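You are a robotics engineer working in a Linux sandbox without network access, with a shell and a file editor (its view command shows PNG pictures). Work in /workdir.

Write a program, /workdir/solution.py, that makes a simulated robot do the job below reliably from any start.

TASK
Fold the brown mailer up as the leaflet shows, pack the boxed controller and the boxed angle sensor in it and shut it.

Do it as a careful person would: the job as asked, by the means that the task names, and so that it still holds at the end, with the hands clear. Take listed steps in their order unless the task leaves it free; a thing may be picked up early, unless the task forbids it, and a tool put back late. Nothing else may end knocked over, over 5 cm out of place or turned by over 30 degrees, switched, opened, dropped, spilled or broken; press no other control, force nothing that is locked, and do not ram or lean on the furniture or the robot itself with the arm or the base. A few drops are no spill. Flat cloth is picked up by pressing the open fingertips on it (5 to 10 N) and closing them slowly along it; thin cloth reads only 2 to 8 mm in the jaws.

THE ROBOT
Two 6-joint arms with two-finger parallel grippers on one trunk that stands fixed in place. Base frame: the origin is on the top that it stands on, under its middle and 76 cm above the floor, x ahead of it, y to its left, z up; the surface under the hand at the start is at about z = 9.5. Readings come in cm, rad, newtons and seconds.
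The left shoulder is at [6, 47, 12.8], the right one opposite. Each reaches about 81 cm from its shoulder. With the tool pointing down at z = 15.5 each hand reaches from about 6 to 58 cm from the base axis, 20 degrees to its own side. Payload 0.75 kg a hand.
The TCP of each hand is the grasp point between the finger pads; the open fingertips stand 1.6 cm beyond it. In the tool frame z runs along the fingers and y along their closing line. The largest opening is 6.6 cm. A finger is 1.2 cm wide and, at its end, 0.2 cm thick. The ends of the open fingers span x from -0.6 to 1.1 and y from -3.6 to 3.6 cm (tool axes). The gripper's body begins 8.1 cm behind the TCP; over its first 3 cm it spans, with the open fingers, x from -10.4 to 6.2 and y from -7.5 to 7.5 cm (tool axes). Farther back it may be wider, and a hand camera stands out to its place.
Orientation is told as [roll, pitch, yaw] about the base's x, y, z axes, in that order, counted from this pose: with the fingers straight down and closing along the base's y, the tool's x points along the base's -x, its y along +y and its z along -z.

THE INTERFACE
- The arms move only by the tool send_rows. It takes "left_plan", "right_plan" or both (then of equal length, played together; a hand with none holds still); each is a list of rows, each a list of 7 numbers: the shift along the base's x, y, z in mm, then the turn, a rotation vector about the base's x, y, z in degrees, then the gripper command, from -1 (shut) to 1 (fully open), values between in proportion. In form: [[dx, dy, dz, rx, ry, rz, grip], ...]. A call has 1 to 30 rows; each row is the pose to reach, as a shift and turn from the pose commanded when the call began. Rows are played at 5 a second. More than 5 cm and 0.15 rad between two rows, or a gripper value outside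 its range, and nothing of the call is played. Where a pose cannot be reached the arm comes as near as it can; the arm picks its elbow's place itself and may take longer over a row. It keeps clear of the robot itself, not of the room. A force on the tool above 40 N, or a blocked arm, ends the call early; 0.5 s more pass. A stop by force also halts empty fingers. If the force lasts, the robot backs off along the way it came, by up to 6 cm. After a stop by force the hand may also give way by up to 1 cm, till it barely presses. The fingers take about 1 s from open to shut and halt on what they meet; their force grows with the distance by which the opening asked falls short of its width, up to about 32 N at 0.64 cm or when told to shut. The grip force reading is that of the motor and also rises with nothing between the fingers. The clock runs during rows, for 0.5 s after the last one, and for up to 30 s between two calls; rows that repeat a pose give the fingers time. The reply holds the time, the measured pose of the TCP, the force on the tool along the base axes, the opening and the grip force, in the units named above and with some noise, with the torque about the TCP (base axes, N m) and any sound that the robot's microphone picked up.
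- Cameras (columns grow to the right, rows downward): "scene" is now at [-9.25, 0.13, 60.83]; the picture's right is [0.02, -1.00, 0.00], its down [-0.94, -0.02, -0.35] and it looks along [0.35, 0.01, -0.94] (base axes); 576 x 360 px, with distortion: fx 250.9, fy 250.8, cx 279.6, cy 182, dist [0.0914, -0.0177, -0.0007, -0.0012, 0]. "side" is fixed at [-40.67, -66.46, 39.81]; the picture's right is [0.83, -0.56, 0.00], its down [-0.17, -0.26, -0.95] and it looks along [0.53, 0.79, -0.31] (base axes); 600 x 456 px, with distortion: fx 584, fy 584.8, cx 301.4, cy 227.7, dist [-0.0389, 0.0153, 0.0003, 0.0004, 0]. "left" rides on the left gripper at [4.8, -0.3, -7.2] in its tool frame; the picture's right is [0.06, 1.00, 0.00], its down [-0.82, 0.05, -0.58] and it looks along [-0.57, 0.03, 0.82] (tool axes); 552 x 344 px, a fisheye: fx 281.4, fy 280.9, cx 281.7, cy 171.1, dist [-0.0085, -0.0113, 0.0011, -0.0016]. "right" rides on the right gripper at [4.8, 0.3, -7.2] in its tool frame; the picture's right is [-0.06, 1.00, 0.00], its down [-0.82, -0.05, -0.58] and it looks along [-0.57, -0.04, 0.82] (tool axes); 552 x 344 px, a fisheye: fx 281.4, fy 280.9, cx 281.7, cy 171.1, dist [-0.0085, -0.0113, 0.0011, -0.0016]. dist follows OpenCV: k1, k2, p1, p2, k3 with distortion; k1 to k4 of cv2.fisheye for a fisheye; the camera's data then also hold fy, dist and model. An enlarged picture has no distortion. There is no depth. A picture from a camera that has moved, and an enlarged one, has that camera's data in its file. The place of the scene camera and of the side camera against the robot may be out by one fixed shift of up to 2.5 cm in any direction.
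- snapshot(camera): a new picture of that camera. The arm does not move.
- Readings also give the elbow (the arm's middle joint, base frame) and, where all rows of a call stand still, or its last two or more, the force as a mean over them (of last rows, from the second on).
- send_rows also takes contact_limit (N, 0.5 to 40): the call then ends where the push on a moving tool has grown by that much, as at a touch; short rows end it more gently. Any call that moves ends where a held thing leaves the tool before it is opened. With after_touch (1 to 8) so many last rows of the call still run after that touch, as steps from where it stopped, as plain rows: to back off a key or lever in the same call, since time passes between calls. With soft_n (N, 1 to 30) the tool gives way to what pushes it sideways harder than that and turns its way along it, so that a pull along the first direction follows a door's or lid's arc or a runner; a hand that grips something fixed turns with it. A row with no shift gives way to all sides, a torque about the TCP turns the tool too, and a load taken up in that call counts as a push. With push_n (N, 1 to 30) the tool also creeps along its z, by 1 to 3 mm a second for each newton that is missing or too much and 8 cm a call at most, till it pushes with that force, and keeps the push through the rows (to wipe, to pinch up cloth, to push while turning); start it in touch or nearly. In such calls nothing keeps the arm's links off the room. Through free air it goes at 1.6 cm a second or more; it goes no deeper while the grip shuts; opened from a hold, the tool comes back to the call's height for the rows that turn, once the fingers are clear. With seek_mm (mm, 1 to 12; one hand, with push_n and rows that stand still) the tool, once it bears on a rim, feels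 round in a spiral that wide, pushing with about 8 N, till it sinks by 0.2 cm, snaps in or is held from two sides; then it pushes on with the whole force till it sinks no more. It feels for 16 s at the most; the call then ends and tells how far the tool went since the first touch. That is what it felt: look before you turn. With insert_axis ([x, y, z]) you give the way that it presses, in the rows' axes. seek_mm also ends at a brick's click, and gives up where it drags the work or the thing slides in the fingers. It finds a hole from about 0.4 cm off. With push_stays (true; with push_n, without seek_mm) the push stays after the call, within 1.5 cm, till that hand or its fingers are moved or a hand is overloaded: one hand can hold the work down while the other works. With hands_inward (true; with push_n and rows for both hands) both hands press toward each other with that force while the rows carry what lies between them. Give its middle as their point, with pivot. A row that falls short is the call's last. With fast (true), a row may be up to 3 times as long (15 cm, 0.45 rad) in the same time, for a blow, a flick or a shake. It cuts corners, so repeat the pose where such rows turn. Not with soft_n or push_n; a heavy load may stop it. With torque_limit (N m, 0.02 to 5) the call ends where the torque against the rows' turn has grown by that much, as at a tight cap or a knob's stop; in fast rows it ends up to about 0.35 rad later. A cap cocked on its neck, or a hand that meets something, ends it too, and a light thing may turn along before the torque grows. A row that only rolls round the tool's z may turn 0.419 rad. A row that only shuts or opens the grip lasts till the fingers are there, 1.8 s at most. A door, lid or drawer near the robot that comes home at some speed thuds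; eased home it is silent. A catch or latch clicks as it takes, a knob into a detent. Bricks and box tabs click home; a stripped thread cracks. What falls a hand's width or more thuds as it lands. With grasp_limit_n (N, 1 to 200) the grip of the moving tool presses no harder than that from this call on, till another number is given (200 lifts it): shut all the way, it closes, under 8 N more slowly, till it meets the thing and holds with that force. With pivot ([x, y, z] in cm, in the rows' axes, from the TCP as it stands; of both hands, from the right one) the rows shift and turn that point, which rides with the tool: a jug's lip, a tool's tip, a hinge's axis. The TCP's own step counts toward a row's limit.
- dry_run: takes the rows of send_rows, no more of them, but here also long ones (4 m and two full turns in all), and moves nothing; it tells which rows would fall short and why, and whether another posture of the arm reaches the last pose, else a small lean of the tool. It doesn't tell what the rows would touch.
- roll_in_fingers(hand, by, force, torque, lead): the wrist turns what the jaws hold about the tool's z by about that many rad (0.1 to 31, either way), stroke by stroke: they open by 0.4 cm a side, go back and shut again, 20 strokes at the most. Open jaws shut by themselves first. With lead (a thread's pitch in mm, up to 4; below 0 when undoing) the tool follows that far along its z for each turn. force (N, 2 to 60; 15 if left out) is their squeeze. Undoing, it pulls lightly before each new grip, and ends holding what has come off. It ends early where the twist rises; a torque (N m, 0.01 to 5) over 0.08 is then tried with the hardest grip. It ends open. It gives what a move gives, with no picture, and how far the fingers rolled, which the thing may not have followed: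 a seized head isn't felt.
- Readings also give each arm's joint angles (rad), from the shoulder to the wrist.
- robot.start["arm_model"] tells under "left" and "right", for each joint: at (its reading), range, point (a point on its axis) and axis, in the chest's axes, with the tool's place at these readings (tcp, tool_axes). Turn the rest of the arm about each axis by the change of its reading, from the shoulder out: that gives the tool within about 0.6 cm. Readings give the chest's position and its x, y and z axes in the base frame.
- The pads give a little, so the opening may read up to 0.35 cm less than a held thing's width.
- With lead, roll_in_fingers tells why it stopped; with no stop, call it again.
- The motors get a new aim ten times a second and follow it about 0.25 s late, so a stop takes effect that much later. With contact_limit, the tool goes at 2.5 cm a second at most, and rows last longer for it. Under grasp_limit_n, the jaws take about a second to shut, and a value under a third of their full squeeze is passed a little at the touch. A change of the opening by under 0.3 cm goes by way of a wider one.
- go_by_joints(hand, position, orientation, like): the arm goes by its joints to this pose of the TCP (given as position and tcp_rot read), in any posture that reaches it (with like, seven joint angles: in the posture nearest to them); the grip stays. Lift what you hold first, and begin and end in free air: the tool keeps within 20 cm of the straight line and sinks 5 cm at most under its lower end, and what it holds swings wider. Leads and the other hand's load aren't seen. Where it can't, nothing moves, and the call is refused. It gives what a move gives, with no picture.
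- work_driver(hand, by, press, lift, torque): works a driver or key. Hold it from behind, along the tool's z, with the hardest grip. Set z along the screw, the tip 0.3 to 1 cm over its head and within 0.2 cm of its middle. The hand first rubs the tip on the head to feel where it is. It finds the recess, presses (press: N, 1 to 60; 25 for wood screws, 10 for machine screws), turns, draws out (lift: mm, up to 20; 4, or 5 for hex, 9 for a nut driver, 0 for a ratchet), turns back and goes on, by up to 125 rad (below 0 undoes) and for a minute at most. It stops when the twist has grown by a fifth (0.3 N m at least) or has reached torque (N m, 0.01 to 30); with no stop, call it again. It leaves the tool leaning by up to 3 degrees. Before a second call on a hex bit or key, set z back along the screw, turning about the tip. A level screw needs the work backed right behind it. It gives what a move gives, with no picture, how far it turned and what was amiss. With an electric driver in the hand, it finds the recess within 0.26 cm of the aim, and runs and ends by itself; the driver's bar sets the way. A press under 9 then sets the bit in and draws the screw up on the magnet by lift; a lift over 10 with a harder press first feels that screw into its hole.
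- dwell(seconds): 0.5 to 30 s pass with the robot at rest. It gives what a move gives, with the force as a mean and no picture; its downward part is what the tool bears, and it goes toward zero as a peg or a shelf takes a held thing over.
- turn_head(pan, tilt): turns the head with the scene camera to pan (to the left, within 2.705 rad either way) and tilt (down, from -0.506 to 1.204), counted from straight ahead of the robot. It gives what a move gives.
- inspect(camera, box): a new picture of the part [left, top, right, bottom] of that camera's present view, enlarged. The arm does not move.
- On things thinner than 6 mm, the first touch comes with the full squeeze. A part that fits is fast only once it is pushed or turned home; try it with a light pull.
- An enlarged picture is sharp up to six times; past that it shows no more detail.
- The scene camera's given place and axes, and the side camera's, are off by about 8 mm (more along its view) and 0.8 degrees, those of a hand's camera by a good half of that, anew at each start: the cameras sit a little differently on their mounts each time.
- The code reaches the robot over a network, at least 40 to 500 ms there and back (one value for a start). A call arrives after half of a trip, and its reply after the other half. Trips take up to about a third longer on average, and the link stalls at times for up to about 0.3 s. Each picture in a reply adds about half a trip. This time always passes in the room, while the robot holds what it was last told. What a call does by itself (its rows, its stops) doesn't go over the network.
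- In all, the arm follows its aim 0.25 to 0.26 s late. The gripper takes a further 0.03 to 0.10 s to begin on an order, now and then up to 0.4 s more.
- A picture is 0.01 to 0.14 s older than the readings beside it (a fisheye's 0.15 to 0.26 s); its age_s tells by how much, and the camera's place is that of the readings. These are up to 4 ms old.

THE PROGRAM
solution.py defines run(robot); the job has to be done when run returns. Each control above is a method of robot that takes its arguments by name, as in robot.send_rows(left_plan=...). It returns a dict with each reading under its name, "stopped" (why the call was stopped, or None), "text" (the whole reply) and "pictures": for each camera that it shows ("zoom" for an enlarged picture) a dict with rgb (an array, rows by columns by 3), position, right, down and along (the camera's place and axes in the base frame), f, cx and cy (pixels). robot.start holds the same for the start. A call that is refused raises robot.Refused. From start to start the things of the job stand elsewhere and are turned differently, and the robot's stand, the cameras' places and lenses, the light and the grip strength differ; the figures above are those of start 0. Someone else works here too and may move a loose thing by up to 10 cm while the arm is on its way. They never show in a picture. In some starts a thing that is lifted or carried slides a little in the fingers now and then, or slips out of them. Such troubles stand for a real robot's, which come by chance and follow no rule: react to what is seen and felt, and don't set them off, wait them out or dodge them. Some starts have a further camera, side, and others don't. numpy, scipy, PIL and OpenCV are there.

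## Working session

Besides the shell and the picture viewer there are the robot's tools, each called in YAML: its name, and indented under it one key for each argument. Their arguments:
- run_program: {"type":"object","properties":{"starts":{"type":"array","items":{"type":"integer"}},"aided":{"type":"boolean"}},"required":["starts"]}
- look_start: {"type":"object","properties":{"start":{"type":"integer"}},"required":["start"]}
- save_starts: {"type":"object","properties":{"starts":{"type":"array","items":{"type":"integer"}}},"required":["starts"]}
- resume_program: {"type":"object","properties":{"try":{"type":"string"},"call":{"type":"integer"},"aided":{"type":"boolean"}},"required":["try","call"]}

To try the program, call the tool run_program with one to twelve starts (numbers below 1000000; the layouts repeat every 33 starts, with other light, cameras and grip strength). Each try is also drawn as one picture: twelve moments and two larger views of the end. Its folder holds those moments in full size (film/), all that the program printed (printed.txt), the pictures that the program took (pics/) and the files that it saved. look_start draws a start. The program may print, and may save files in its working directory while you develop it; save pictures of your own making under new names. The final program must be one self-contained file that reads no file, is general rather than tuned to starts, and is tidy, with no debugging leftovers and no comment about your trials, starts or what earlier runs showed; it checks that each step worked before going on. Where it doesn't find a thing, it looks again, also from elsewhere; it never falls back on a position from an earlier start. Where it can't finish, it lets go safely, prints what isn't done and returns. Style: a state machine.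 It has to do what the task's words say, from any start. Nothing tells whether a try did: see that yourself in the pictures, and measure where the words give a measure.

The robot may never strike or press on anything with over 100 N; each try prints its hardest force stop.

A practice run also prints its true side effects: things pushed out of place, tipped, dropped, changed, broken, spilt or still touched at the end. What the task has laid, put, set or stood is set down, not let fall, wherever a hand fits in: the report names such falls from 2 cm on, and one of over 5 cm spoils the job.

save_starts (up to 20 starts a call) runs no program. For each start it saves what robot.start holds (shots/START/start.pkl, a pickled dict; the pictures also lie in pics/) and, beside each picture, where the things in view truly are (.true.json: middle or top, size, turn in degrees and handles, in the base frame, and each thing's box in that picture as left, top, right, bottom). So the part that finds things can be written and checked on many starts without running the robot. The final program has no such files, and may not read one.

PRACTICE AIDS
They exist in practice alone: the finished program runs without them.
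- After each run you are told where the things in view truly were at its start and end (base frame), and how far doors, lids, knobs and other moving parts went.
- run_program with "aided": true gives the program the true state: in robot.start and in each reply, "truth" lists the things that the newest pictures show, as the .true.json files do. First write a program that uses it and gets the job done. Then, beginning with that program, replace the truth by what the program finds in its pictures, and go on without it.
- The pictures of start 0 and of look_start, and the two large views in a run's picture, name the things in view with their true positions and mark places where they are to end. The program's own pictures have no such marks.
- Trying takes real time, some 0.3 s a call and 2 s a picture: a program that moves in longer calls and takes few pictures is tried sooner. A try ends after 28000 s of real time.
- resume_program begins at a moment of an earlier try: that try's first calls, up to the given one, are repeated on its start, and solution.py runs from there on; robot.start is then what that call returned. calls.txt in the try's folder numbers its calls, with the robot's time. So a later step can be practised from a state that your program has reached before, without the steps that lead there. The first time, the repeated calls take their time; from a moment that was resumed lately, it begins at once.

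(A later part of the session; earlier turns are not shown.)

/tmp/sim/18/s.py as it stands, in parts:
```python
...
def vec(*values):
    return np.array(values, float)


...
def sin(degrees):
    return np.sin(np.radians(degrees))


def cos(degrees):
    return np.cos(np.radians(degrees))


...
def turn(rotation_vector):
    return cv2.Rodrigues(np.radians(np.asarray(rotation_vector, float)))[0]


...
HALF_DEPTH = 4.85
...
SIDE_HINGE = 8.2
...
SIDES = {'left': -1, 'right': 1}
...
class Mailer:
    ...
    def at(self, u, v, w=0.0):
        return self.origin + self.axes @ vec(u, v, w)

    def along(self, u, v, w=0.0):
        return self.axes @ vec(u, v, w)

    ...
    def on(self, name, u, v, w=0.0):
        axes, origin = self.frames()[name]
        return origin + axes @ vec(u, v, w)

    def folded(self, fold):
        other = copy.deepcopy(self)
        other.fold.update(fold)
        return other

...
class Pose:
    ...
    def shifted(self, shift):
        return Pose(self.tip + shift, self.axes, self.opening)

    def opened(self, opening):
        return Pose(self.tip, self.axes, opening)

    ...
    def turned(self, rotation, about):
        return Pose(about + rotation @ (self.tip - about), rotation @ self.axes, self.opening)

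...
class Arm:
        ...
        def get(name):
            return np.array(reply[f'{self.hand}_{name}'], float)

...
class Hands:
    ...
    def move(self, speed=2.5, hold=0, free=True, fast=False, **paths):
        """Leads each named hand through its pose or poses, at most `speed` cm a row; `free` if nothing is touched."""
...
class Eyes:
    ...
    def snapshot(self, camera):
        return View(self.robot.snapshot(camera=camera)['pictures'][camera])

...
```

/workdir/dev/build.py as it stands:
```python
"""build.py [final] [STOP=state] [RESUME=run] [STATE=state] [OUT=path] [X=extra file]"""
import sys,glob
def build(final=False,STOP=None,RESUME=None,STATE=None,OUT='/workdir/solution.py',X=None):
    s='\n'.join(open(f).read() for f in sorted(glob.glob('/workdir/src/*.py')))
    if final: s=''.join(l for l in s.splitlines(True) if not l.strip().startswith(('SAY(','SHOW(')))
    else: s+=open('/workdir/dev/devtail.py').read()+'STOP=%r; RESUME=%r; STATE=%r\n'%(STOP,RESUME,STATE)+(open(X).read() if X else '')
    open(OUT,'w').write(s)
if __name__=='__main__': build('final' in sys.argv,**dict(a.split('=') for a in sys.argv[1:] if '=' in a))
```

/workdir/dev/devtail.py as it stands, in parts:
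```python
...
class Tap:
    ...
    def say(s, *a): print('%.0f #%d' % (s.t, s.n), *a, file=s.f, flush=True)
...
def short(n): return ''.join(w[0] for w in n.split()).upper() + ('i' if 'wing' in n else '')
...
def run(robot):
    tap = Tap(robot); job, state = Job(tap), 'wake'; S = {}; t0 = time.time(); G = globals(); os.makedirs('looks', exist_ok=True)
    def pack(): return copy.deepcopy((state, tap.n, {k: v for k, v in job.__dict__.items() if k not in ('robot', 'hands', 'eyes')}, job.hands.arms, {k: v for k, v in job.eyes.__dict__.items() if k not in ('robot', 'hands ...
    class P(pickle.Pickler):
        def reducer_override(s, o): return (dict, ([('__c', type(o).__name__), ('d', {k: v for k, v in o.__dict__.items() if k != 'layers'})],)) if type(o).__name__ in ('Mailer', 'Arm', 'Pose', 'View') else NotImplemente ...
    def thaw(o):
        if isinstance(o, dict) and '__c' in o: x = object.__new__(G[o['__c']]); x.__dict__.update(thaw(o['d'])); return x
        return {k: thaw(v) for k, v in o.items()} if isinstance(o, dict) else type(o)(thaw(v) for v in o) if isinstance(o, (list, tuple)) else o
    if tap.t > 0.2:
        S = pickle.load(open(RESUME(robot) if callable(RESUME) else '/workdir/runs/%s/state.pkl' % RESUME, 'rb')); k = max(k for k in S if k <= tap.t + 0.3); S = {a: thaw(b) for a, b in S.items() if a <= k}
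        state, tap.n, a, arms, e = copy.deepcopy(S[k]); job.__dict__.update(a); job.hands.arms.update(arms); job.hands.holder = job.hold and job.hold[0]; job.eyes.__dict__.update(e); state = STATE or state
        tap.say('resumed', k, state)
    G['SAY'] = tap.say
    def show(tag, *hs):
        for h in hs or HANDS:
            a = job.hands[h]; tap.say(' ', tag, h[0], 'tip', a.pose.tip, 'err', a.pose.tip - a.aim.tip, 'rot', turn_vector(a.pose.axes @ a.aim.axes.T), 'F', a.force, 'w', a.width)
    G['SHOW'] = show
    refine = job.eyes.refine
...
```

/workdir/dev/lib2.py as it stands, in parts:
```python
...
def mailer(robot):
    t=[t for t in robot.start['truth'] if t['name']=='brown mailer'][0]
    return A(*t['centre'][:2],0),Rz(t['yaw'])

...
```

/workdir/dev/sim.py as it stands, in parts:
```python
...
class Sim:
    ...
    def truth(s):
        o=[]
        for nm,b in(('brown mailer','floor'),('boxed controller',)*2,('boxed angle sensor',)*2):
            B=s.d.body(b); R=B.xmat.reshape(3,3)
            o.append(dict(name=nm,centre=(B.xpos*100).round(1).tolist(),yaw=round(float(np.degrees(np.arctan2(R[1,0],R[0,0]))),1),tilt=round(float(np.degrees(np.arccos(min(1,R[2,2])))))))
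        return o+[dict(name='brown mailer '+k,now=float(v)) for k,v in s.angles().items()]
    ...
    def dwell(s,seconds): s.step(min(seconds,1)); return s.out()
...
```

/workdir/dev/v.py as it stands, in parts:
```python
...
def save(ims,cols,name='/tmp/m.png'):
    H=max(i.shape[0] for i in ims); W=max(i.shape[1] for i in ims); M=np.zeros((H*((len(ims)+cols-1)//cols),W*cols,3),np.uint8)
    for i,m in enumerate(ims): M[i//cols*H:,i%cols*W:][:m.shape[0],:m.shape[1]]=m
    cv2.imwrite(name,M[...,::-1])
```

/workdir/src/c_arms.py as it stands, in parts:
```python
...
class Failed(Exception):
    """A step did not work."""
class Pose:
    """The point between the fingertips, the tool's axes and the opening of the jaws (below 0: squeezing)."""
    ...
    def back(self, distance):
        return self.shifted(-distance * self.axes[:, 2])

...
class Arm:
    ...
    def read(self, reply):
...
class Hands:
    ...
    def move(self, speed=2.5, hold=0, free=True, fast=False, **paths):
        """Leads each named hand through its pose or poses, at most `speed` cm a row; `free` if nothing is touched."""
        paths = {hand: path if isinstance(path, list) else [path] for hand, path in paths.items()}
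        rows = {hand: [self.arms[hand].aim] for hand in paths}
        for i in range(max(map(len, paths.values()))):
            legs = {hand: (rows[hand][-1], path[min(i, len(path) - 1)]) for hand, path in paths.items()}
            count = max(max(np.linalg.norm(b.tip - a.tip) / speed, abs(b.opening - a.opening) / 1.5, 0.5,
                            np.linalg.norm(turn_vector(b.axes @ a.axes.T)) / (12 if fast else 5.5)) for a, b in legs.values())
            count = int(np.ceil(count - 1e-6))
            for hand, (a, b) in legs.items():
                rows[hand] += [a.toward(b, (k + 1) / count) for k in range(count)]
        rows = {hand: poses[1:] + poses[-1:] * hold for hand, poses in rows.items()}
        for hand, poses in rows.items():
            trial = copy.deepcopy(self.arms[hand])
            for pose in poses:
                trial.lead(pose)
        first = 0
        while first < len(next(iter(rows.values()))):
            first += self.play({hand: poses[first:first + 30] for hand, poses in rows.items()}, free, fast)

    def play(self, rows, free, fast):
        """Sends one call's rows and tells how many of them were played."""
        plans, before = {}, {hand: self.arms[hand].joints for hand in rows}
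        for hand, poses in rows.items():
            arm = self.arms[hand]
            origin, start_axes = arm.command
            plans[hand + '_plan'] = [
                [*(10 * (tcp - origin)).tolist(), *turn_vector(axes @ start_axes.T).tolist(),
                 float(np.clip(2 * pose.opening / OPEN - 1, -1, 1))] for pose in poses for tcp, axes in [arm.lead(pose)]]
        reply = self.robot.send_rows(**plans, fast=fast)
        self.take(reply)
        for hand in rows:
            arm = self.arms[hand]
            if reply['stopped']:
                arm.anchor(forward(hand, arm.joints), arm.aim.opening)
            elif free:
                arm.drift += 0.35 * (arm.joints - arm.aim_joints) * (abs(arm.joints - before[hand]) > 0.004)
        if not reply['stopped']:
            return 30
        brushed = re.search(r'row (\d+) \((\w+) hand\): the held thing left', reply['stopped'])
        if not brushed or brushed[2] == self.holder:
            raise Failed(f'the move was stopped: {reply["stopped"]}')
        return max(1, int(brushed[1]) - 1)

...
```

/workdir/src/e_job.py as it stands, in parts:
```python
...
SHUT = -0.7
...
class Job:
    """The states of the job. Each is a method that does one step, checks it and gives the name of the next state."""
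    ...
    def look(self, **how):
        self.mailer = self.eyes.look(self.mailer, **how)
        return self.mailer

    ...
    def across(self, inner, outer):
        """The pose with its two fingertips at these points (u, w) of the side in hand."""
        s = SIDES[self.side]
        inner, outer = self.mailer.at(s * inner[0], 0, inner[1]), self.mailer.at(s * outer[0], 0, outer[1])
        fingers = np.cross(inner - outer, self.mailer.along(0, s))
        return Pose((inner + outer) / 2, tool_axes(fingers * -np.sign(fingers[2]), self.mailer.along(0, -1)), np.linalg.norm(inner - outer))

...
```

```bash
cd /workdir && for n in 18 6 11; do echo == $n; grep "look\|back over\|ear l\|roll\|squee\|TEXT\|hold\|up " runs/033_start$n/log.txt | cut -c1-190 | tail -n +4; done; python3 dev/mont.py 2>&1 | tail -1; cat dev/mont.py; ls runs/033_start6/pics | tail -6
```

```text
== 18
74 #39   look 307 0.89 at [ 1.33 19.66  0.1 ] yaw -68.6 err [-0.67 -0.24  0.  ] 1.4 tilt 0
83 #45   look 303 0.88 at [-1.21 19.43  0.1 ] yaw -69.9 err [-0.71 -0.27  0.  ] 1.1 tilt 0
87 #48   look 375 0.92 at [-1.21 19.43  0.1 ] yaw -69.9 err [-0.71 -0.27 -0.  ] 1.1 tilt 0
99 #50   hold l tip [-9.05 19.7   2.43] err [-0.1  -0.09  0.04] rot [-0.03 -0.13  0.15] F [ 0.   1.1 -0.8] w 0.32
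102 #52   look 285 0.92 at [-0.73 19.42  0.37] yaw -70.0 err [-0.73 -0.28  0.07] 1.0 tilt 2 FW 90/81
102 #52   hold l tip [-6.86 20.44  4.04] err [-0.03 -0.07 -0.03] rot [ 0.21 -0.61 -0.01] F [-2.7 -3.6  0.9] w 0.29
123 #58   look 371 0.93 at [ 9.86 22.55  0.1 ] yaw 89.4 err [-0.84 -0.05  0.  ] 1.4 tilt 0 FW 66/66
133 #63   look 364 0.93 at [ 9.86 22.55  0.1 ] yaw 89.3 err [-0.84 -0.05  0.  ] 1.3 tilt 0 FW 66/66
149 #68   back over l tip [22.53 18.47  7.69] err [-0.09  0.07  0.17] rot [-0.09 -0.09 -0.03] F [-1.  -1.   2.6] w 0.0
149 #68   back over r tip [8.41 6.34 0.06] err [0.24 0.27 0.56] rot [ 0.7   0.19 -0.6 ] F [ 0.7 -3.1 10. ] w 0.0
161 #74   look 316 0.94 at [10.48 22.41  0.1 ] yaw 87.4 err [-0.82 -0.09 -0.  ] 1.4 tilt 0 FW 66 BW 70/70 L 10/9
167 #77   look 302 0.92 at [10.48 22.4   0.1 ] yaw 87.5 err [-0.82 -0.1  -0.  ] 1.5 tilt 0 FW 66/66 BW 70/70 L 10/9
173 #79   hold l tip [16.59 25.2   2.92] err [-0.2   0.07 -0.15] rot [ 0.12  0.13 -0.39] F [-0.2  0.9 -0.2] w 0.12
187 #83 STATE hold_for_side
195 #88   look 335 0.95 at [ 7.6  16.41  0.1 ] yaw -7.5 err [-0.7   0.01 -0.  ] 0.5 tilt 0 FW 66/66 BW 65/65 L 8/8
199 #90   hold r tip [10.73 10.01  3.12] err [-0.03  0.25  0.05] rot [ 0.29 -0.1   0.08] F [-0.3 -3.4  0.3] w 0.13
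202 #93   look 316 0.95 at [ 7.66 17.07  0.1 ] yaw -7.9 err [-0.64 -0.13  0.  ] 1.1 tilt 0 FW 82/82 BW 64/65 L 9/8
216 #97   ear l tip [ 2.04 16.43  1.59] err [-0.07 -0.02  0.05] rot [-0.19  0.34  0.02] F [1.8 5.5 1.2] w 3.55
219 #100   look 380 0.89 at [ 7.84 17.37  0.09] yaw -9.1 err [-0.66 -0.03 -0.01] 0.9 tilt 0 FW 83/80 BW 64/65 L 9 LFE 66/80
228 #102   ear l tip [ 3.43 20.06  1.72] err [ 0.01 -0.06 -0.26] rot [0.47 0.23 0.11] F [-4.4 -2.7 -0.8] w 3.54
232 #105   look 429 0.88 at [ 7.87 17.37  0.09] yaw -8.9 err [-0.63 -0.03 -0.01] 1.1 tilt 0 FW 83/80 BW 62/62 L 8 LFE 66/80 LBE 79/78
249 #110   up l tip [ 2.9  18.13 13.13] err [-0.02 -0.01 -0.26] rot [ 0.47  0.02 -0.15] F [-2.3 -2.8 -0.2] w 6.59
249 #110   up r tip [11.3  12.28  3.21] err [0.32 0.47 1.11] rot [ 1.22 -0.29 -0.33] F [-0.1 -6.2  8.5] w 0.13
251 #113   look 361 0.85 at [ 8.24 18.29  0.1 ] yaw -9.8 err [-0.76 -0.11 -0.  ] 1.2 tilt 0 FW 83/82 BW 61/61 L 8 LFE 66/80 LBE 79 LOW 41/40
251 #113 STATE roll_side
254 #115   look 262 0.91 at [ 8.15 18.12  0.1 ] yaw -9.0 err [-0.75 -0.18  0.  ] 1.0 tilt 0 FW 90/87 BW 60/61 L 9 LFE 66/81 LBE 79 LOW 38/36
264 #117   rolled l tip [ 0.89 19.19  3.42] err [ 0.3  -0.13  0.45] rot [-0.61 -0.57 -0.34] F [ 0.7  0.9 13.1] w 1.57
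264 #117   rolled r tip [11.41 12.46  3.21] err [0.36 0.25 1.01] rot [ 1.35  0.04 -0.21] F [ 0.3 -3.   7.2] w 0.13
266 #118   squeezed l tip [ 0.88 19.18  3.38] err [ 0.55 -0.18  0.53] rot [-1.08 -0.83 -0.41] F [ 3.4  1.3 12.6] w 1.52
266 #118   squeezed r tip [11.4  12.46  3.21] err [0.35 0.25 1.01] rot [ 1.35  0.04 -0.21] F [-0.1 -3.7  6.6] w 0.13
266 #118 EXC <run_path>.Failed: the right hand cannot reach [11.3 13.   3.3] | 1197:run > 1123:roll_side > 919:let_go > 596:move > 548:lead
== 6
70 #39   look 295 0.92 at [ 0.27 18.07  0.1 ] yaw -84.6 err [0.07 0.37 0.  ] -0.6 tilt 0
79 #45   look 264 0.88 at [-1.09 17.61  0.1 ] yaw -84.8 err [0.11 0.41 0.  ] 0.2 tilt 0
83 #48   look 359 0.93 at [-1.1  17.61  0.1 ] yaw -84.8 err [ 0.1   0.41 -0.  ] 0.2 tilt 0
95 #50   hold l tip [-8.59 19.68  2.54] err [-0.1  -0.27  0.14] rot [-0.14 -0.04 -0.  ] F [ 0.2  0.9 -0.5] w 0.69
98 #52   look 258 0.92 at [-0.71 17.31  0.35] yaw -84.4 err [ 0.09  0.41 -0.05] -0.4 tilt 3 FW 90/84
98 #52   hold l tip [-6.07 19.82  4.22] err [ 0.09 -0.08  0.08] rot [-0.26 -0.05 -0.04] F [-0.8 -1.2  0.3] w 0.19
119 #58   look 364 0.92 at [ 9.92 22.3   0.1 ] yaw 89.6 err [0.02 0.3  0.  ] -0.4 tilt 0 FW 67/67
129 #63   look 357 0.92 at [ 9.92 22.3   0.1 ] yaw 89.6 err [0.02 0.3  0.  ] -0.4 tilt 0 FW 67/67
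144 #68   back over l tip [22.52 18.19  7.45] err [-0.17 -0.02 -0.08] rot [ 0.06  0.11 -0.01] F [-0.2 -1.1  2.7] w 0.03
144 #68   back over r tip [8.4  5.92 0.12] err [0.1  0.1  0.63] rot [ 0.5   0.25 -0.68] F [ 0.7 -1.9  7. ] w 0.0
156 #74   look 245 0.96 at [10.34 22.21  0.1 ] yaw 88.4 err [ 0.04  0.31 -0.  ] -0.6 tilt 0 FW 66 BW 70/70 L 7/9
162 #77   look 301 0.93 at [10.34 22.2   0.1 ] yaw 88.4 err [ 0.04  0.3  -0.  ] -0.6 tilt 0 FW 66/67 BW 70 L 7/9
167 #79   hold l tip [16.27 25.31  2.79] err [-0.3   0.28 -0.29] rot [ 0.42  0.31 -0.17] F [-0.9  1.6  0.7] w 0.16
180 #83 STATE hold_for_side
187 #88   look 337 0.94 at [ 7.56 16.11  0.1 ] yaw -7.4 err [ 0.06  0.41 -0.  ] -0.4 tilt 0 FW 66/67 BW 66/65 L 8/9
192 #90   hold r tip [10.49  9.64  3.14] err [-0.24  0.14  0.06] rot [ 0.16 -0.08  0.02] F [-0.5 -5.2  0.3] w 0.17
195 #93   look 318 0.94 at [ 7.63 16.5   0.1 ] yaw -7.7 err [0.13 0.4  0.  ] 0.3 tilt 0 FW 82/82 BW 64/64 L 9/9
208 #97   ear l tip [ 1.98 15.89  1.47] err [-0.11  0.03 -0.08] rot [0.02 0.34 0.07] F [1.5 6.  0.7] w 3.54
211 #100   look 372 0.94 at [ 7.76 16.78  0.1 ] yaw -8.5 err [ 0.06  0.38 -0.  ] -0.5 tilt 0 FW 82/80 BW 64/64 L 9 LFE 69/81
220 #102   ear l tip [ 3.26 19.47  1.6 ] err [-0.05 -0.02 -0.39] rot [ 0.25  0.31 -0.09] F [-2.9 -2.3 -1.3] w 3.59
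224 #105   look 452 0.92 at [ 7.79 16.8   0.11] yaw -8.3 err [0.09 0.4  0.01] -0.3 tilt 0 FW 82/80 BW 63/63 L 9 LFE 69/81 LBE 79/78
239 #110   up l tip [ 2.95 17.46 13.2 ] err [ 0.12 -0.05 -0.21] rot [ 0.37  0.16 -0.09] F [-2.7 -2.5  0.2] w 6.46
239 #110   up r tip [10.85 11.23  3.28] err [0.1  0.08 1.13] rot [ 0.99 -0.09 -0.  ] F [-0.1 -1.8 13.3] w 0.12
242 #113   look 420 0.92 at [ 8.14 17.11  0.1 ] yaw -8.6 err [0.04 0.31 0.  ] -0.6 tilt 0 FW 82/82 BW 61/61 L 9 LFE 69/81 LBE 79 LOW 42/41
242 #113 STATE roll_side
244 #115   look 257 0.92 at [ 8.13 17.35  0.1 ] yaw -8.6 err [0.03 0.35 0.  ] -0.6 tilt 0 FW 90/89 BW 61/62 L 9 LFE 69/83 LBE 79 LOW 38/37
254 #117   rolled l tip [ 0.73 18.48  3.47] err [ 0.18 -0.02  0.5 ] rot [-0.58 -0.01 -0.24] F [ 0.9  4.6 17.6] w 1.56
254 #117   rolled r tip [10.99 11.94  3.24] err [0.18 0.38 1.03] rot [ 1.1   0.04 -0.18] F [ 0.  -3.1  9.3] w 0.12
256 #118   squeezed l tip [ 0.73 18.45  3.47] err [ 0.43 -0.09  0.61] rot [-1.29 -0.59 -0.23] F [ 2.3  2.8 14.7] w 1.55
256 #118   squeezed r tip [10.99 11.95  3.24] err [0.18 0.39 1.03] rot [ 1.1   0.04 -0.18] F [-1.1 -2.9  9.1] w 0.12
263 #122   hold l tip [ 0.68 18.44  3.47] err [ 0.39 -0.09  0.62] rot [-1.49 -0.43 -0.12] F [ 1.9  3.  15.4] w 1.52
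263 #123   look 253 0.95 at [ 8.19 17.4   0.13] yaw -8.8 err [-0.01  0.3   0.03] 0.2 tilt 0 FW 90/84 BW 61/62 L 10/9 LFE 90/89 LBE 90/89 LOW 90/89 LWT 90/95 LIW 90/70
== 11
83 #40   look 333 0.90 at [-1.3  20.51  0.1 ] yaw -107.4 err [-0.6   0.11  0.  ] -0.4 tilt 0
91 #42   hold l tip [-8.96 19.63  2.37] err [ 0.05 -0.15 -0.03] rot [ 0.1   0.15 -0.1 ] F [ 0.9  1.  -0.2] w 0.19
94 #44   look 247 0.95 at [-0.95 20.14  0.4 ] yaw -108.0 err [-0.65  0.04  0.2 ] -0.0 tilt 0 FW 90/88
94 #44   hold l tip [-6.62 18.93  3.79] err [ 0.19 -0.03 -0.07] rot [-0.34 -0.45 -0.24] F [-1.3 -3.8  1.1] w 0.16
117 #50   look 377 0.94 at [ 9.63 22.44  0.1 ] yaw 90.5 err [-0.67  0.14  0.  ] 0.5 tilt 0 FW 68/68
127 #55   look 352 0.90 at [ 9.63 22.43  0.1 ] yaw 90.5 err [-0.67  0.13 -0.  ] 0.5 tilt 0 FW 68/68
144 #60   back over l tip [22.56 18.6   7.61] err [0.11 0.05 0.07] rot [-0.03  0.05  0.07] F [-0.8 -0.4  2.1] w 0.03
144 #60   back over r tip [8.4  6.11 0.08] err [0.12 0.19 0.59] rot [ 0.77  0.68 -0.62] F [-0.2 -1.3 10.4] w 0.0
157 #66   look 267 0.91 at [10.19 22.37  0.1 ] yaw 89.0 err [-0.71  0.17 -0.  ] 0.0 tilt 0 FW 67 BW 71/70 L 8/9
164 #69   look 282 0.94 at [10.19 22.38  0.1 ] yaw 89.0 err [-0.71  0.18 -0.  ] -0.0 tilt 0 FW 67/68 BW 71/70 L 8/9
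170 #71   hold l tip [16.32 25.32  2.97] err [-0.02  0.05 -0.13] rot [ 0.16  0.02 -0.03] F [ 1.4 -2.2  4.7] w 0.15
184 #75 STATE hold_for_side
192 #80   look 333 0.95 at [ 7.43 16.24  0.1 ] yaw -7.1 err [-0.57  0.24 -0.  ] -0.1 tilt 0 FW 68/68 BW 66/65 L 7/8
198 #82   hold r tip [10.57  9.92  3.2 ] err [-0.07  0.21  0.09] rot [ 0.35 -0.01  0.17] F [-0.7 -5.4 -0.2] w 0.14
201 #85   look 309 0.92 at [ 7.48 16.78  0.1 ] yaw -7.3 err [-0.62  0.18  0.  ] -0.3 tilt 0 FW 82/82 BW 65/65 L 8/8
216 #89   ear l tip [ 1.88 16.09  1.54] err [-0.06 -0.01 -0.  ] rot [-0.1   0.22  0.17] F [1.  3.3 0. ] w 3.54
219 #92   look 346 0.87 at [ 7.67 17.11  0.1 ] yaw -8.7 err [-0.53  0.21  0.  ] 0.3 tilt 0 FW 81/80 BW 64/65 L 9 LFE 70/80
229 #94   ear l tip [ 3.23 19.88  1.76] err [ 0.    0.07 -0.23] rot [0.43 0.16 0.11] F [-3.9 -3.3 -1.6] w 3.56
233 #97   look 389 0.82 at [ 7.63 17.09  0.11] yaw -8.3 err [-0.57  0.19  0.01] -0.3 tilt 0 FW 82/80 BW 61/61 L 8 LFE 70/80 LBE 82/81
250 #102   up l tip [ 2.64 17.86 13.29] err [-0.04  0.05 -0.12] rot [ 0.44 -0.01  0.06] F [-3.3 -2.6 -0.8] w 6.43
250 #102   up r tip [10.92 11.66  3.25] err [0.15 0.14 1.09] rot [ 1.17 -0.25 -0.1 ] F [ 1.  -1.5 12.8] w 0.12
253 #105   look 382 0.83 at [ 7.82 17.57  0.1 ] yaw -8.4 err [-0.68  0.17  0.  ] -0.4 tilt 0 FW 81/81 BW 60/60 L 8 LFE 70/80 LBE 82 LOW 42/41
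253 #105 STATE roll_side
256 #107   look 267 0.92 at [ 7.82 17.9   0.1 ] yaw -8.4 err [-0.58  0.1   0.  ] -0.4 tilt 0 FW 90/88 BW 59/60 L 9 LFE 70/83 LBE 82 LOW 39/37
266 #109   rolled l tip [ 0.48 18.97  3.37] err [ 0.23 -0.05  0.4 ] rot [-0.83 -0.13 -0.23] F [0.4 1.4 8.1] w 1.58
266 #109   rolled r tip [10.99 12.33  3.25] err [0.15 0.32 1.01] rot [ 1.52 -0.01 -0.16] F [ 0.1 -1.5  6.8] w 0.12
268 #110   squeezed l tip [ 0.44 18.95  3.3 ] err [ 0.45 -0.11  0.44] rot [-0.88 -0.52 -0.26] F [ 1.8  1.4 11.4] w 1.54
268 #110   squeezed r tip [10.99 12.33  3.25] err [0.15 0.32 1.01] rot [ 1.52 -0.01 -0.16] F [-0.1 -1.9  6.9] w 0.12
268 #110 EXC <run_path>.Failed: the right hand cannot reach [11.  12.8  3.4] | 1197:run > 1123:roll_side > 919:let_go > 596:move > 548:lead
IndexError: list index out of range
import sys,glob
from PIL import Image, ImageDraw
def mont(files,cols,out,w=None):
    ims=[Image.open(f).convert('RGB') for f in files]
    if w: ims=[m.resize((w,int(m.size[1]*w/m.size[0])),Image.LANCZOS) for m in ims]
    W=max(m.size[0] for m in ims);H=max(m.size[1] for m in ims)
    M=Image.new('RGB',(W*cols,H*((len(ims)+cols-1)//cols)))
    for i,m in enumerate(ims):
        ImageDraw.Draw(m).text((3,3),files[i].split('/')[-1],fill=(255,0,0))
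        M.paste(m,((i%cols)*W,(i//cols)*H))
    M.save(out)
if __name__=='__main__':
    mont(sys.argv[3:],int(sys.argv[1]),'/tmp/m.png',int(sys.argv[2]) or None)
139_zoom.json
139_zoom.png
141_zoom.json
141_zoom.png
151_zoom.json
151_zoom.png
```

```bash
cd /workdir && ls runs/033_start6/pics/*.png | tail -8 | tr '\n' ' '; python3 -c "
from PIL import Image
a=Image.open('runs/033_start6/pics/008_zoom.png'); print(a.size)
import glob
b=Image.open(sorted(glob.glob('runs/033_start6/pics/*zoom.png'))[-1]); print(b.size)
M=Image.new('RGB',(a.size[0]+b.size[0],max(a.size[1],b.size[1]))); M.paste(a,(0,0)); M.paste(b,(a.size[0],0)); M.thumbnail((1300,700)); M.save('/tmp/m.png')"
```

```text
runs/033_start6/pics/123_left.png runs/033_start6/pics/124_zoom.png runs/033_start6/pics/129_left.png runs/033_start6/pics/130_zoom.png runs/033_start6/pics/138_left.png runs/033_start6/pics/139_zoom.png runs/033_start6/pics/141_zoom.png runs/033_start6/pics/151_zoom.png (576, 358)
(576, 358)
```

View /tmp/m.png

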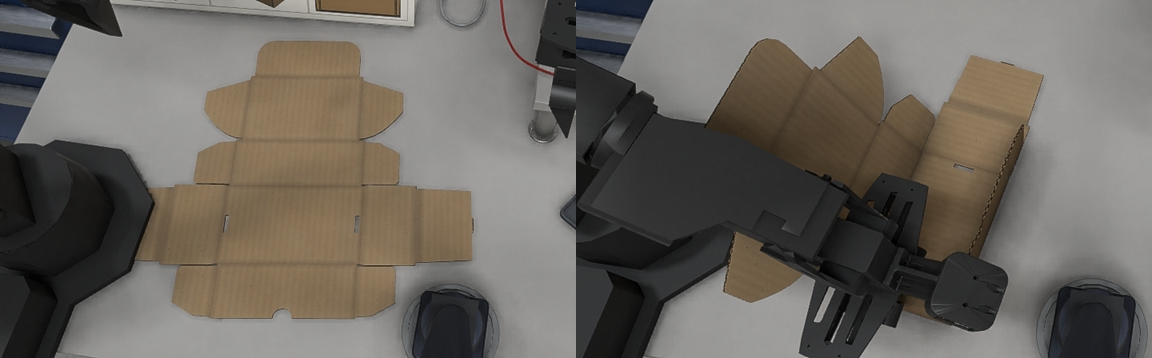

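```bash
cd /workdir && cat >> dev/devtail.py <<'E'
def PEEK(job, tag, *cams):
    tap = job.robot; n = tap.n
    for c in cams or ('scene',): tap.snapshot(camera=c)
    T = {k: v for k, v in tap.truth.items() if v['t'] > n}; t = T.get('brown mailer')
    tap.say('  PEEK', tag, t and (t['centre'], t['yaw'], t['tilt']), ' '.join('%s %.0f' % (short(k[13:]), v['now']) for k, v in T.items() if 'now' in v and abs(v['now']) > 3))
E
cat > /tmp/x1.py <<'E'
def roll_side(self):
    side, s = self.side, SIDES[self.side]
    def finger(outer, top, inner, r=18.4):
        fold = {f'{side} outer wall': outer, f'{side} wall top': top, f'{side} inner wall': inner}
        local = (self.mailer.folded(fold).on(f'{side} inner wall', s * r, 0, -0.2) - self.mailer.origin) @ self.mailer.axes
        return vec(s * local[0], local[2])
    def push(outer, top, inner, tilt, opening):
        point = finger(outer, top, inner)
        return self.across(point, point + opening * vec(cos(tilt), -sin(tilt)))
    def straddle(inner, height, r=18.4):
        return self.across(finger(90, 90, inner, r), (SIDE_HINGE + 0.15, height))
    hinge = self.mailer.at(0, -HALF_DEPTH)
    upright = turn((self.mailer.fold['front wall'] - 90) * self.mailer.along(1, 0))
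    self.hands.move(speed=0.5, free=False, right=self.hands['right'].aim.turned(upright, hinge - 1.1 * Z))
    self.mailer = self.mailer.folded({'front wall': 90})
    self.look()
    start = push(25, 0, 0, 45, 0.3)
    self.hands.move(left=[start.shifted(self.mailer.along(s * 5, 0, 1.5)), start])
    path = [push(angle, 0, 0, 45, 0.3) for angle in (40, 55, 70, 82)]
    path += [push(92, 5, 5, 45, 1.5), push(92, 30, 6, 45, 3), push(92, 55, 7, 42, 4.5), push(92, 80, 8, 36, 5.6)]
    path += [straddle(10, 3.2), straddle(25, 3.0, 19), straddle(40, 2.4, 19.6), straddle(55, 1.7, 20)]
    self.hands.move(speed=1, free=False, left=path)
    SHOW('55', 'left'); PEEK(self, '55', 'left', 'scene')
    for u, w in ((5.2, 1.4), (5.8, 1.4), (6.3, 1.6), (6.8, 1.8), (7.3, 1.9), (7.7, 1.9)):
        self.hands.move(speed=0.5, free=False, left=self.across((u, w), (SIDE_HINGE + 0.15, w + (8.35 - u) * 0.08)))
        SHOW(u, 'left'); PEEK(self, u, 'left', 'scene')
    self.hands.move(speed=0.5, free=False, hold=2, left=self.hands['left'].aim.opened(SHUT))
    SHOW('shut', 'left'); PEEK(self, 'shut', 'left', 'scene')
    return 'done'
Job.roll_side = roll_side
E
python3 dev/build.py RESUME=033_start6 X=/tmp/x1.py; grep -n "^11[2-4] " runs/033_start6/calls.txt; grep "STATE roll" runs/033_start6/log.txt
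```

```text
112:112 242.0 s snapshot
113:113 242.2 s inspect
114:114 244.0 s send_rows
242 #113 STATE roll_side
```

resume_program:
  try: "033_start6"
  call: 113
  aided: true

```text
start 6: the program ran to its end; ended at 247 s after 3 calls; force stops 0; side effects: mailer front is still touched; picture: runs/034_start6/film.png
truly, at the start (base frame, cm): brown mailer middle [10.2, 20.3, 0.1], turned -81.0 degrees; boxed controller middle [19.2, -19.4, 1.4], turned -35.0 degrees; brown mailer inside top [10.6, 20.3, 0.3], turned -81.0 degrees; boxed angle sensor middle [14.2, -26.6, 1.4], turned -35.0 degrees; red crocodile clip middle [40.9, -7.8, 20.3], turned -85.0 degrees; red battery lead middle [34.3, -5.0, 12.0]; lead battery middle [44.3, -8.1, 14.9], turned -85.0 degrees; mailer leaflet middle [48.7, 32.6, 13.3], turned -86.0 degrees; red motor switch middle [28.8, -21.0, 11.8], turned to 12.0 degrees (shut -12.0, open 12.0); black battery lead middle [40.1, -22.7, 13.5]; black switch box middle [28.8, -21.0, 10.5], turned -90.0 degrees; grey usb plug middle [47.6, -19.5, 11.7], turned 75.0 degrees; grey usb cable middle [49.0, -1.1, 4.1]; loose-ended white wire middle [40.4, -27.4, 12.0]; blue controller board middle [46.9, -24.5, 14.4], turned 57.0 degrees; thin red wire middle [42.2, -27.9, 11.8]
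truly, at the end (base frame, cm): brown mailer middle [8.2, 16.4, 1.9], turned -9.0 degrees; boxed controller middle [19.2, -19.4, 1.4], turned -35.0 degrees; brown mailer inside top [8.2, 16.9, 1.9], turned -9.0 degrees; boxed angle sensor middle [14.2, -26.6, 1.4], turned -35.0 degrees; brown mailer front wall middle [7.4, 11.6, 6.8], turned to 60.5 degrees (shut 90.0, open 0.0); brown mailer right front ear middle [17.3, 10.0, 6.7], turned to -0.0 degrees (shut 90.0, open 0.0); brown mailer right outer wall middle [19.4, 14.7, 2.0], turned to 0.4 degrees (shut 90.0, open 0.0); brown mailer left front ear middle [-0.4, 14.9, 6.9], turned to 80.2 degrees (shut 90.0, open 0.0); brown mailer left inner wall middle [-6.9, 21.2, 8.0], turned to 1.3 degrees (shut 90.0, open 0.0); brown mailer right wall top middle [22.8, 14.2, 2.0], turned to 0.0 degrees (shut 90.0, open 0.0); brown mailer back wall middle [9.3, 23.3, 2.1], turned to 60.5 degrees (shut 90.0, open 0.0); brown mailer right back ear middle [19.2, 21.7, 2.0], turned to -1.2 degrees (shut 90.0, open 0.0); brown mailer left wall top middle [-4.6, 20.0, 5.9], turned to 1.3 degrees (shut 90.0, open 0.0); brown mailer right inner wall middle [26.1, 13.7, 2.0], turned to 0.0 degrees (shut 90.0, open 0.0); brown mailer left outer wall middle [-2.2, 18.8, 3.8], turned to 40.4 degrees (shut 90.0, open 0.0); brown mailer left back ear middle [0.8, 23.2, 3.6], turned to 77.3 degrees (shut 90.0, open 0.0)
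truly, parts that move: red motor switch turns from -12 (shut) to 12 (open) degrees: 12 at the start, 12 to 12 on the way, 12 at the end; brown mailer left lid wing turns from 90 (shut) to 0 (open) degrees: 0 at the start, 0 to 0.4 on the way, 0.4 at the end; brown mailer tuck flap turns from 90 (shut) to 0 (open) degrees: -0 at the start, -0 to 3.8 on the way, 1.4 at the end; brown mailer right inner wall turns from 90 (shut) to 0 (open) degrees: -0 at the start, -0 to -0 on the way, 0 at the end; brown mailer left back ear turns from 90 (shut) to 0 (open) degrees: 0 at the start, -3.2 to 151.3 on the way, 77.3 at the end; brown mailer back wall turns from 90 (shut) to 0 (open) degrees: -0 at the start, -0 to 139.3 on the way, 60.5 at the end; brown mailer lid turns from 90 (shut) to 0 (open) degrees: -0 at the start, -0 to 25.9 on the way, 8.4 at the end; brown mailer left outer wall turns from 90 (shut) to 0 (open) degrees: -0 at the start, -0 to 88.6 on the way, 40.4 at the end
EXC Refused: row 1 steps farther than a row can; nothing moved | 1197:run > 1081:raise_side > 599:move > 610:play > 1161:f > 67:call > 53:_answer
```

```bash
cd /workdir && cat $(ls -d runs/* | tail -1)/log.txt | cut -c1-200
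```

```text
241 #0 TEXT ['1.98 times; it has an f, cx and cy of its own']
241 #105 resumed 223.8 raise_side
241 #105 STATE raise_side
247 #108 EXC Refused: row 1 steps farther than a row can; nothing moved | 1197:run > 1081:raise_side > 599:move > 610:play > 1161:f > 67:call > 53:_answer
```

```bash
cd /workdir && sed -i 's/k = max(k for k in S if k <= tap.t + 0.3)/k = min(S, key=lambda k: abs(k - tap.t))/' dev/devtail.py && python3 dev/build.py RESUME=033_start6 X=/tmp/x1.py
```

```text
(no output)
```

resume_program:
  try: "033_start6"
  call: 113
  aided: true

```text
start 6: the program ran to its end; ended at 265 s after 28 calls; force stops 0; side effects: mailer front is still touched; mailer left side is still touched; mailer left inner is still touched; picture: runs/035_start6/film.png
truly, at the start (base frame, cm): brown mailer middle [10.2, 20.3, 0.1], turned -81.0 degrees; boxed controller middle [19.2, -19.4, 1.4], turned -35.0 degrees; brown mailer inside top [10.6, 20.3, 0.3], turned -81.0 degrees; boxed angle sensor middle [14.2, -26.6, 1.4], turned -35.0 degrees; red crocodile clip middle [40.9, -7.8, 20.3], turned -85.0 degrees; red battery lead middle [34.3, -5.0, 12.0]; lead battery middle [44.3, -8.1, 14.9], turned -85.0 degrees; mailer leaflet middle [48.7, 32.6, 13.3], turned -86.0 degrees; red motor switch middle [28.8, -21.0, 11.8], turned to 12.0 degrees (shut -12.0, open 12.0); black battery lead middle [40.1, -22.7, 13.5]; black switch box middle [28.8, -21.0, 10.5], turned -90.0 degrees; grey usb plug middle [47.6, -19.5, 11.7], turned 75.0 degrees; grey usb cable middle [49.0, -1.1, 4.1]; loose-ended white wire middle [40.4, -27.4, 12.0]; blue controller board middle [46.9, -24.5, 14.4], turned 57.0 degrees; thin red wire middle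 [42.2, -27.9, 11.8]
truly, at the end (base frame, cm): brown mailer middle [8.3, 17.1, 0.2], turned -9.0 degrees; boxed controller middle [19.2, -19.4, 1.4], turned -35.0 degrees; brown mailer inside top [8.4, 17.5, 0.3], turned -9.0 degrees; boxed angle sensor middle [14.2, -26.6, 1.4], turned -35.0 degrees; brown mailer left inner wall middle [0.8, 18.2, 3.6], turned to 102.3 degrees (shut 90.0, open 0.0); brown mailer left outer wall middle [0.3, 18.3, 3.4], turned to 90.3 degrees (shut 90.0, open 0.0); brown mailer left front ear middle [0.1, 15.4, 3.3], turned to 89.8 degrees (shut 90.0, open 0.0); brown mailer left wall top middle [0.6, 18.2, 6.6], turned to 78.1 degrees (shut 90.0, open 0.0); brown mailer front wall middle [7.6, 12.1, 3.3], turned to 88.3 degrees (shut 90.0, open 0.0); brown mailer left back ear middle [1.2, 22.6, 3.9], turned to 89.9 degrees (shut 90.0, open 0.0); brown mailer right front ear middle [17.5, 10.6, 3.1], turned to -0.0 degrees (shut 90.0, open 0.0); brown mailer right outer wall middle [19.5, 15.3, 0.1], turned to 0.6 degrees (shut 90.0, open 0.0); brown mailer back wall middle [9.3, 23.4, 3.0], turned to 61.3 degrees (shut 90.0, open 0.0); brown mailer left lid wing middle [0.4, 27.9, 10.2], turned to 0.4 degrees (shut 90.0, open 0.0); brown mailer right wall top middle [22.9, 14.8, 0.1], turned to 0.0 degrees (shut 90.0, open 0.0); brown mailer right back ear middle [19.2, 21.8, 2.7], turned to -1.1 degrees (shut 90.0, open 0.0)
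truly, parts that move: red motor switch turns from -12 (shut) to 12 (open) degrees: 12 at the start, 12 to 12 on the way, 12 at the end; brown mailer front wall turns from 90 (shut) to 0 (open) degrees: 81.7 at the start, 81.7 to 89.1 on the way, 88.3 at the end; brown mailer right front ear turns from 90 (shut) to 0 (open) degrees: -0 at the start, -0 to -0 on the way, -0 at the end; brown mailer left inner wall turns from 90 (shut) to 0 (open) degrees: 1.4 at the start, 1.3 to 104.4 on the way, 102.3 at the end; brown mailer right outer wall turns from 90 (shut) to 0 (open) degrees: 0.1 at the start, 0.1 to 0.6 on the way, 0.6 at the end; brown mailer left wall top turns from 90 (shut) to 0 (open) degrees: 1.3 at the start, 1.3 to 93.4 on the way, 78.1 at the end; brown mailer left front ear turns from 90 (shut) to 0 (open) degrees: 80.3 at the start, 80.3 to 90 on the way, 89.8 at the end; brown mailer back wall turns from 90 (shut) to 0 (open) degrees: 60.9 at the start, 60.9 to 61.3 on the way, 61.3 at the end
```

```bash
cd /workdir && cat $(ls -d runs/* | tail -1)/log.txt | cut -c1-200
```

```text
241 #0 TEXT ['1.98 times; it has an f, cx and cy of its own']
241 #113 resumed 241.9 roll_side
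241 #113 STATE roll_side
242 #115   look 256 0.92 at [ 8.24 17.36  0.1 ] yaw -8.6 err [0.04 0.36 0.  ] -0.6 tilt 0 FW 90/88 BW 60/61 L 9 LFE 69/82 LBE 79 LOW 38/36
251 #117   55 l tip [ 1.72 18.33  2.34] err [-0.11  0.01  0.25] rot [-0.35  0.06 -0.09] F [ 0.3 -1.1  2.3] w 3.59
251 #119   PEEK 55 ([8.2, 17.1, 0.1], -8.0, 0) FW 89 LIW 49 LWT 93 LFE 90 BW 61 LOW 90 LBE 89
253 #120   5.2 l tip [ 1.41 18.45  1.63] err [-0.14  0.08 -0.  ] rot [-0.14  0.15  0.29] F [-2.3  0.7  3.1] w 3.02
253 #122   PEEK 5.2 ([8.2, 17.1, 0.1], -9.0, 0) FW 89 LIW 64 LWT 92 LFE 90 BW 61 LOW 90 LBE 90
255 #123   5.8 l tip [ 1.16 18.53  1.53] err [-0.09  0.12 -0.08] rot [0.12 0.11 0.35] F [-0.9 -0.2  6.2] w 2.32
255 #125   PEEK 5.8 ([8.3, 17.1, 0.1], -9.0, 0) FW 89 LIW 68 LWT 92 LFE 89 BW 61 LOW 90 LBE 89
256 #126 TEXT ['stopped in row 1 (left hand): the held thing left the tool; the commanded pose is now the measured one']
256 #126   6.3 l tip [ 1.06 18.75  1.43] err [0. 0. 0.] rot [0. 0. 0.] F [-0.3 -0.8  1.3] w 2.43
256 #128   PEEK 6.3 ([8.4, 17.1, 0.1], -9.0, 0) FW 88 LIW 80 LWT 87 LFE 89 BW 61 LOW 89 LBE 89
258 #129 TEXT ['stopped in row 2 (left hand): the held thing left the tool; the commanded pose is now the measured one']
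260 #130   6.8 l tip [ 0.76 18.42  2.06] err [ 0.   -0.07  0.09] rot [-0.18  0.13  0.09] F [ 0.3  2.3 -1.8] w 1.45
260 #132   PEEK 6.8 ([8.4, 17.0, 0.2], -8.0, 1) FW 88 LIW 97 LWT 76 LFE 89 BW 61 LOW 89 LBE 89
261 #133 TEXT ['stopped in row 1 (left hand): the held thing left the tool; the commanded pose is now the measured one']
261 #133   7.3 l tip [ 0.54 18.41  2.07] err [0. 0. 0.] rot [0. 0. 0.] F [-0.8  0.3 -0.1] w 1.23
261 #135   PEEK 7.3 ([8.4, 17.0, 0.2], -8.0, 1) FW 88 LIW 102 LWT 77 LFE 89 BW 61 LOW 90 LBE 89
263 #136   7.7 l tip [ 0.46 18.57  2.05] err [0.16 0.01 0.02] rot [ 0.01 -0.25 -0.24] F [ 0.6 -1.5  1.1] w 0.72
263 #138   PEEK 7.7 ([8.3, 17.0, 0.2], -9.0, 1) FW 88 LIW 102 LWT 78 LFE 90 BW 61 LOW 90 LBE 90
265 #139   shut l tip [ 0.47 18.59  2.04] err [0.17 0.03 0.01] rot [ 0.02 -0.25 -0.3 ] F [ 0.9 -1.2  2.1] w 0.72
265 #141   PEEK shut ([8.3, 17.1, 0.2], -9.0, 1) FW 88 LIW 102 LWT 78 LFE 90 BW 61 LOW 90 LBE 90
265 #141 END done cpu 45
```

```bash
cd /workdir && python3 - <<'E'
p='src/c_arms.py'; s=open(p).read()
s=s.replace("""        first = 0
        while first < len(next(iter(rows.values()))):
            first += self.play({hand: poses[first:first + 30] for hand, poses in rows.items()}, free, fast)
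""","""        first = 0
        for _ in range(25):
            first += self.play({hand: poses[first:first + 30] for hand, poses in rows.items()}, free, fast)
            if first >= len(next(iter(rows.values()))):
                return
        raise Failed('the move was stopped again and again')
""").replace("return max(1, int(brushed[1]) - 1)","return int(brushed[1]) - 1")
open(p,'w').write(s)
E
cat > /tmp/x1.py <<'E'
def exp(self):
    L = self.hands['left']
    r = self.robot.dwell(seconds=0.5); SAY({k: v for k, v in r.items() if k not in ('truth', 'pictures') and not k.startswith(('left', 'right'))})
    SHOW('start')
    a = L.aim
    for o in (0.9, 1.3, 2.0, 4.0):
        self.hands.move(speed=0.5, free=False, hold=1, left=a.opened(o))
        SHOW(o, 'left'); PEEK(self, o, 'left', 'scene')
    self.hands.move(free=False, left=[a.opened(4).back(7), a.opened(SHUT).back(7)])
    PEEK(self, 'free', 'left', 'scene')
    top = Pose(self.mailer.at(-7.9, 0, 6.3), a.axes, SHUT)
    for d in (0, 0.3, 0.6, 0.9, 1.2):
        self.hands.move(speed=0.5, free=False, hold=1, left=top.shifted(-d * Z))
        SHOW(d, 'left'); PEEK(self, d, 'left', 'scene')
    self.hands.move(free=False, left=top.shifted(3 * Z))
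    PEEK(self, 'end', 'left', 'scene'); SHOW('end')
    return 'done'
Job.exp = exp
E
python3 dev/build.py RESUME=035_start6 X=/tmp/x1.py STATE=exp; tail -2 runs/035_start6/calls.txt
```

```text
140 265.0 s snapshot
141 265.2 s snapshot
```

resume_program:
  try: "035_start6"
  call: 141
  aided: true

```text
start 6: the program ran to its end; ended at 288 s after 34 calls; force stops 0; side effects: mailer front is still touched; picture: runs/036_start6/film.png
truly, at the start (base frame, cm): brown mailer middle [10.2, 20.3, 0.1], turned -81.0 degrees; boxed controller middle [19.2, -19.4, 1.4], turned -35.0 degrees; brown mailer inside top [10.6, 20.3, 0.3], turned -81.0 degrees; boxed angle sensor middle [14.2, -26.6, 1.4], turned -35.0 degrees; red crocodile clip middle [40.9, -7.8, 20.3], turned -85.0 degrees; red battery lead middle [34.3, -5.0, 12.0]; lead battery middle [44.3, -8.1, 14.9], turned -85.0 degrees; mailer leaflet middle [48.7, 32.6, 13.3], turned -86.0 degrees; red motor switch middle [28.8, -21.0, 11.8], turned to 12.0 degrees (shut -12.0, open 12.0); black battery lead middle [40.1, -22.7, 13.5]; black switch box middle [28.8, -21.0, 10.5], turned -90.0 degrees; grey usb plug middle [47.6, -19.5, 11.7], turned 75.0 degrees; grey usb cable middle [49.0, -1.1, 4.1]; loose-ended white wire middle [40.4, -27.4, 12.0]; blue controller board middle [46.9, -24.5, 14.4], turned 57.0 degrees; thin red wire middle [42.2, -27.9, 11.8]
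truly, at the end (base frame, cm): brown mailer middle [8.4, 17.0, 0.2], turned -8.0 degrees; boxed controller middle [19.2, -19.4, 1.4], turned -35.0 degrees; brown mailer inside top [8.4, 17.4, 0.3], turned -8.0 degrees; boxed angle sensor middle [14.2, -26.6, 1.4], turned -35.0 degrees; brown mailer front wall middle [7.6, 12.1, 3.2], turned to 88.2 degrees (shut 90.0, open 0.0); brown mailer left wall top middle [0.5, 18.1, 6.4], turned to 92.7 degrees (shut 90.0, open 0.0); brown mailer right front ear middle [17.6, 10.7, 3.2], turned to -0.0 degrees (shut 90.0, open 0.0); brown mailer left inner wall middle [0.8, 18.1, 3.3], turned to 86.6 degrees (shut 90.0, open 0.0); brown mailer left outer wall middle [0.2, 18.2, 3.3], turned to 89.5 degrees (shut 90.0, open 0.0); brown mailer left front ear middle [0.1, 15.3, 3.2], turned to 89.4 degrees (shut 90.0, open 0.0); brown mailer left back ear middle [1.1, 22.5, 3.7], turned to 89.2 degrees (shut 90.0, open 0.0); brown mailer right outer wall middle [19.6, 15.4, 0.2], turned to 0.6 degrees (shut 90.0, open 0.0); brown mailer left lid wing middle [0.2, 27.8, 10.1], turned to 0.4 degrees (shut 90.0, open 0.0); brown mailer back wall middle [9.2, 23.3, 2.9], turned to 61.3 degrees (shut 90.0, open 0.0); brown mailer right wall top middle [23.0, 14.9, 0.3], turned to 0.0 degrees (shut 90.0, open 0.0); brown mailer lid middle [9.7, 26.5, 10.1], turned to 8.3 degrees (shut 90.0, open 0.0)
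truly, parts that move: red motor switch turns from -12 (shut) to 12 (open) degrees: 12 at the start, 12 to 12 on the way, 12 at the end; brown mailer front wall turns from 90 (shut) to 0 (open) degrees: 81.7 at the start, 81.7 to 89.1 on the way, 88.2 at the end; brown mailer right front ear turns from 90 (shut) to 0 (open) degrees: -0 at the start, -0 to -0 on the way, -0 at the end; brown mailer left inner wall turns from 90 (shut) to 0 (open) degrees: 1.4 at the start, 1.3 to 104.4 on the way, 86.6 at the end; brown mailer right outer wall turns from 90 (shut) to 0 (open) degrees: 0.1 at the start, 0.1 to 0.6 on the way, 0.6 at the end; brown mailer left wall top turns from 90 (shut) to 0 (open) degrees: 1.3 at the start, 1.3 to 93.6 on the way, 92.7 at the end; brown mailer left front ear turns from 90 (shut) to 0 (open) degrees: 80.3 at the start, 80.3 to 90 on the way, 89.4 at the end; brown mailer back wall turns from 90 (shut) to 0 (open) degrees: 60.9 at the start, 60.9 to 61.3 on the way, 61.3 at the end
```

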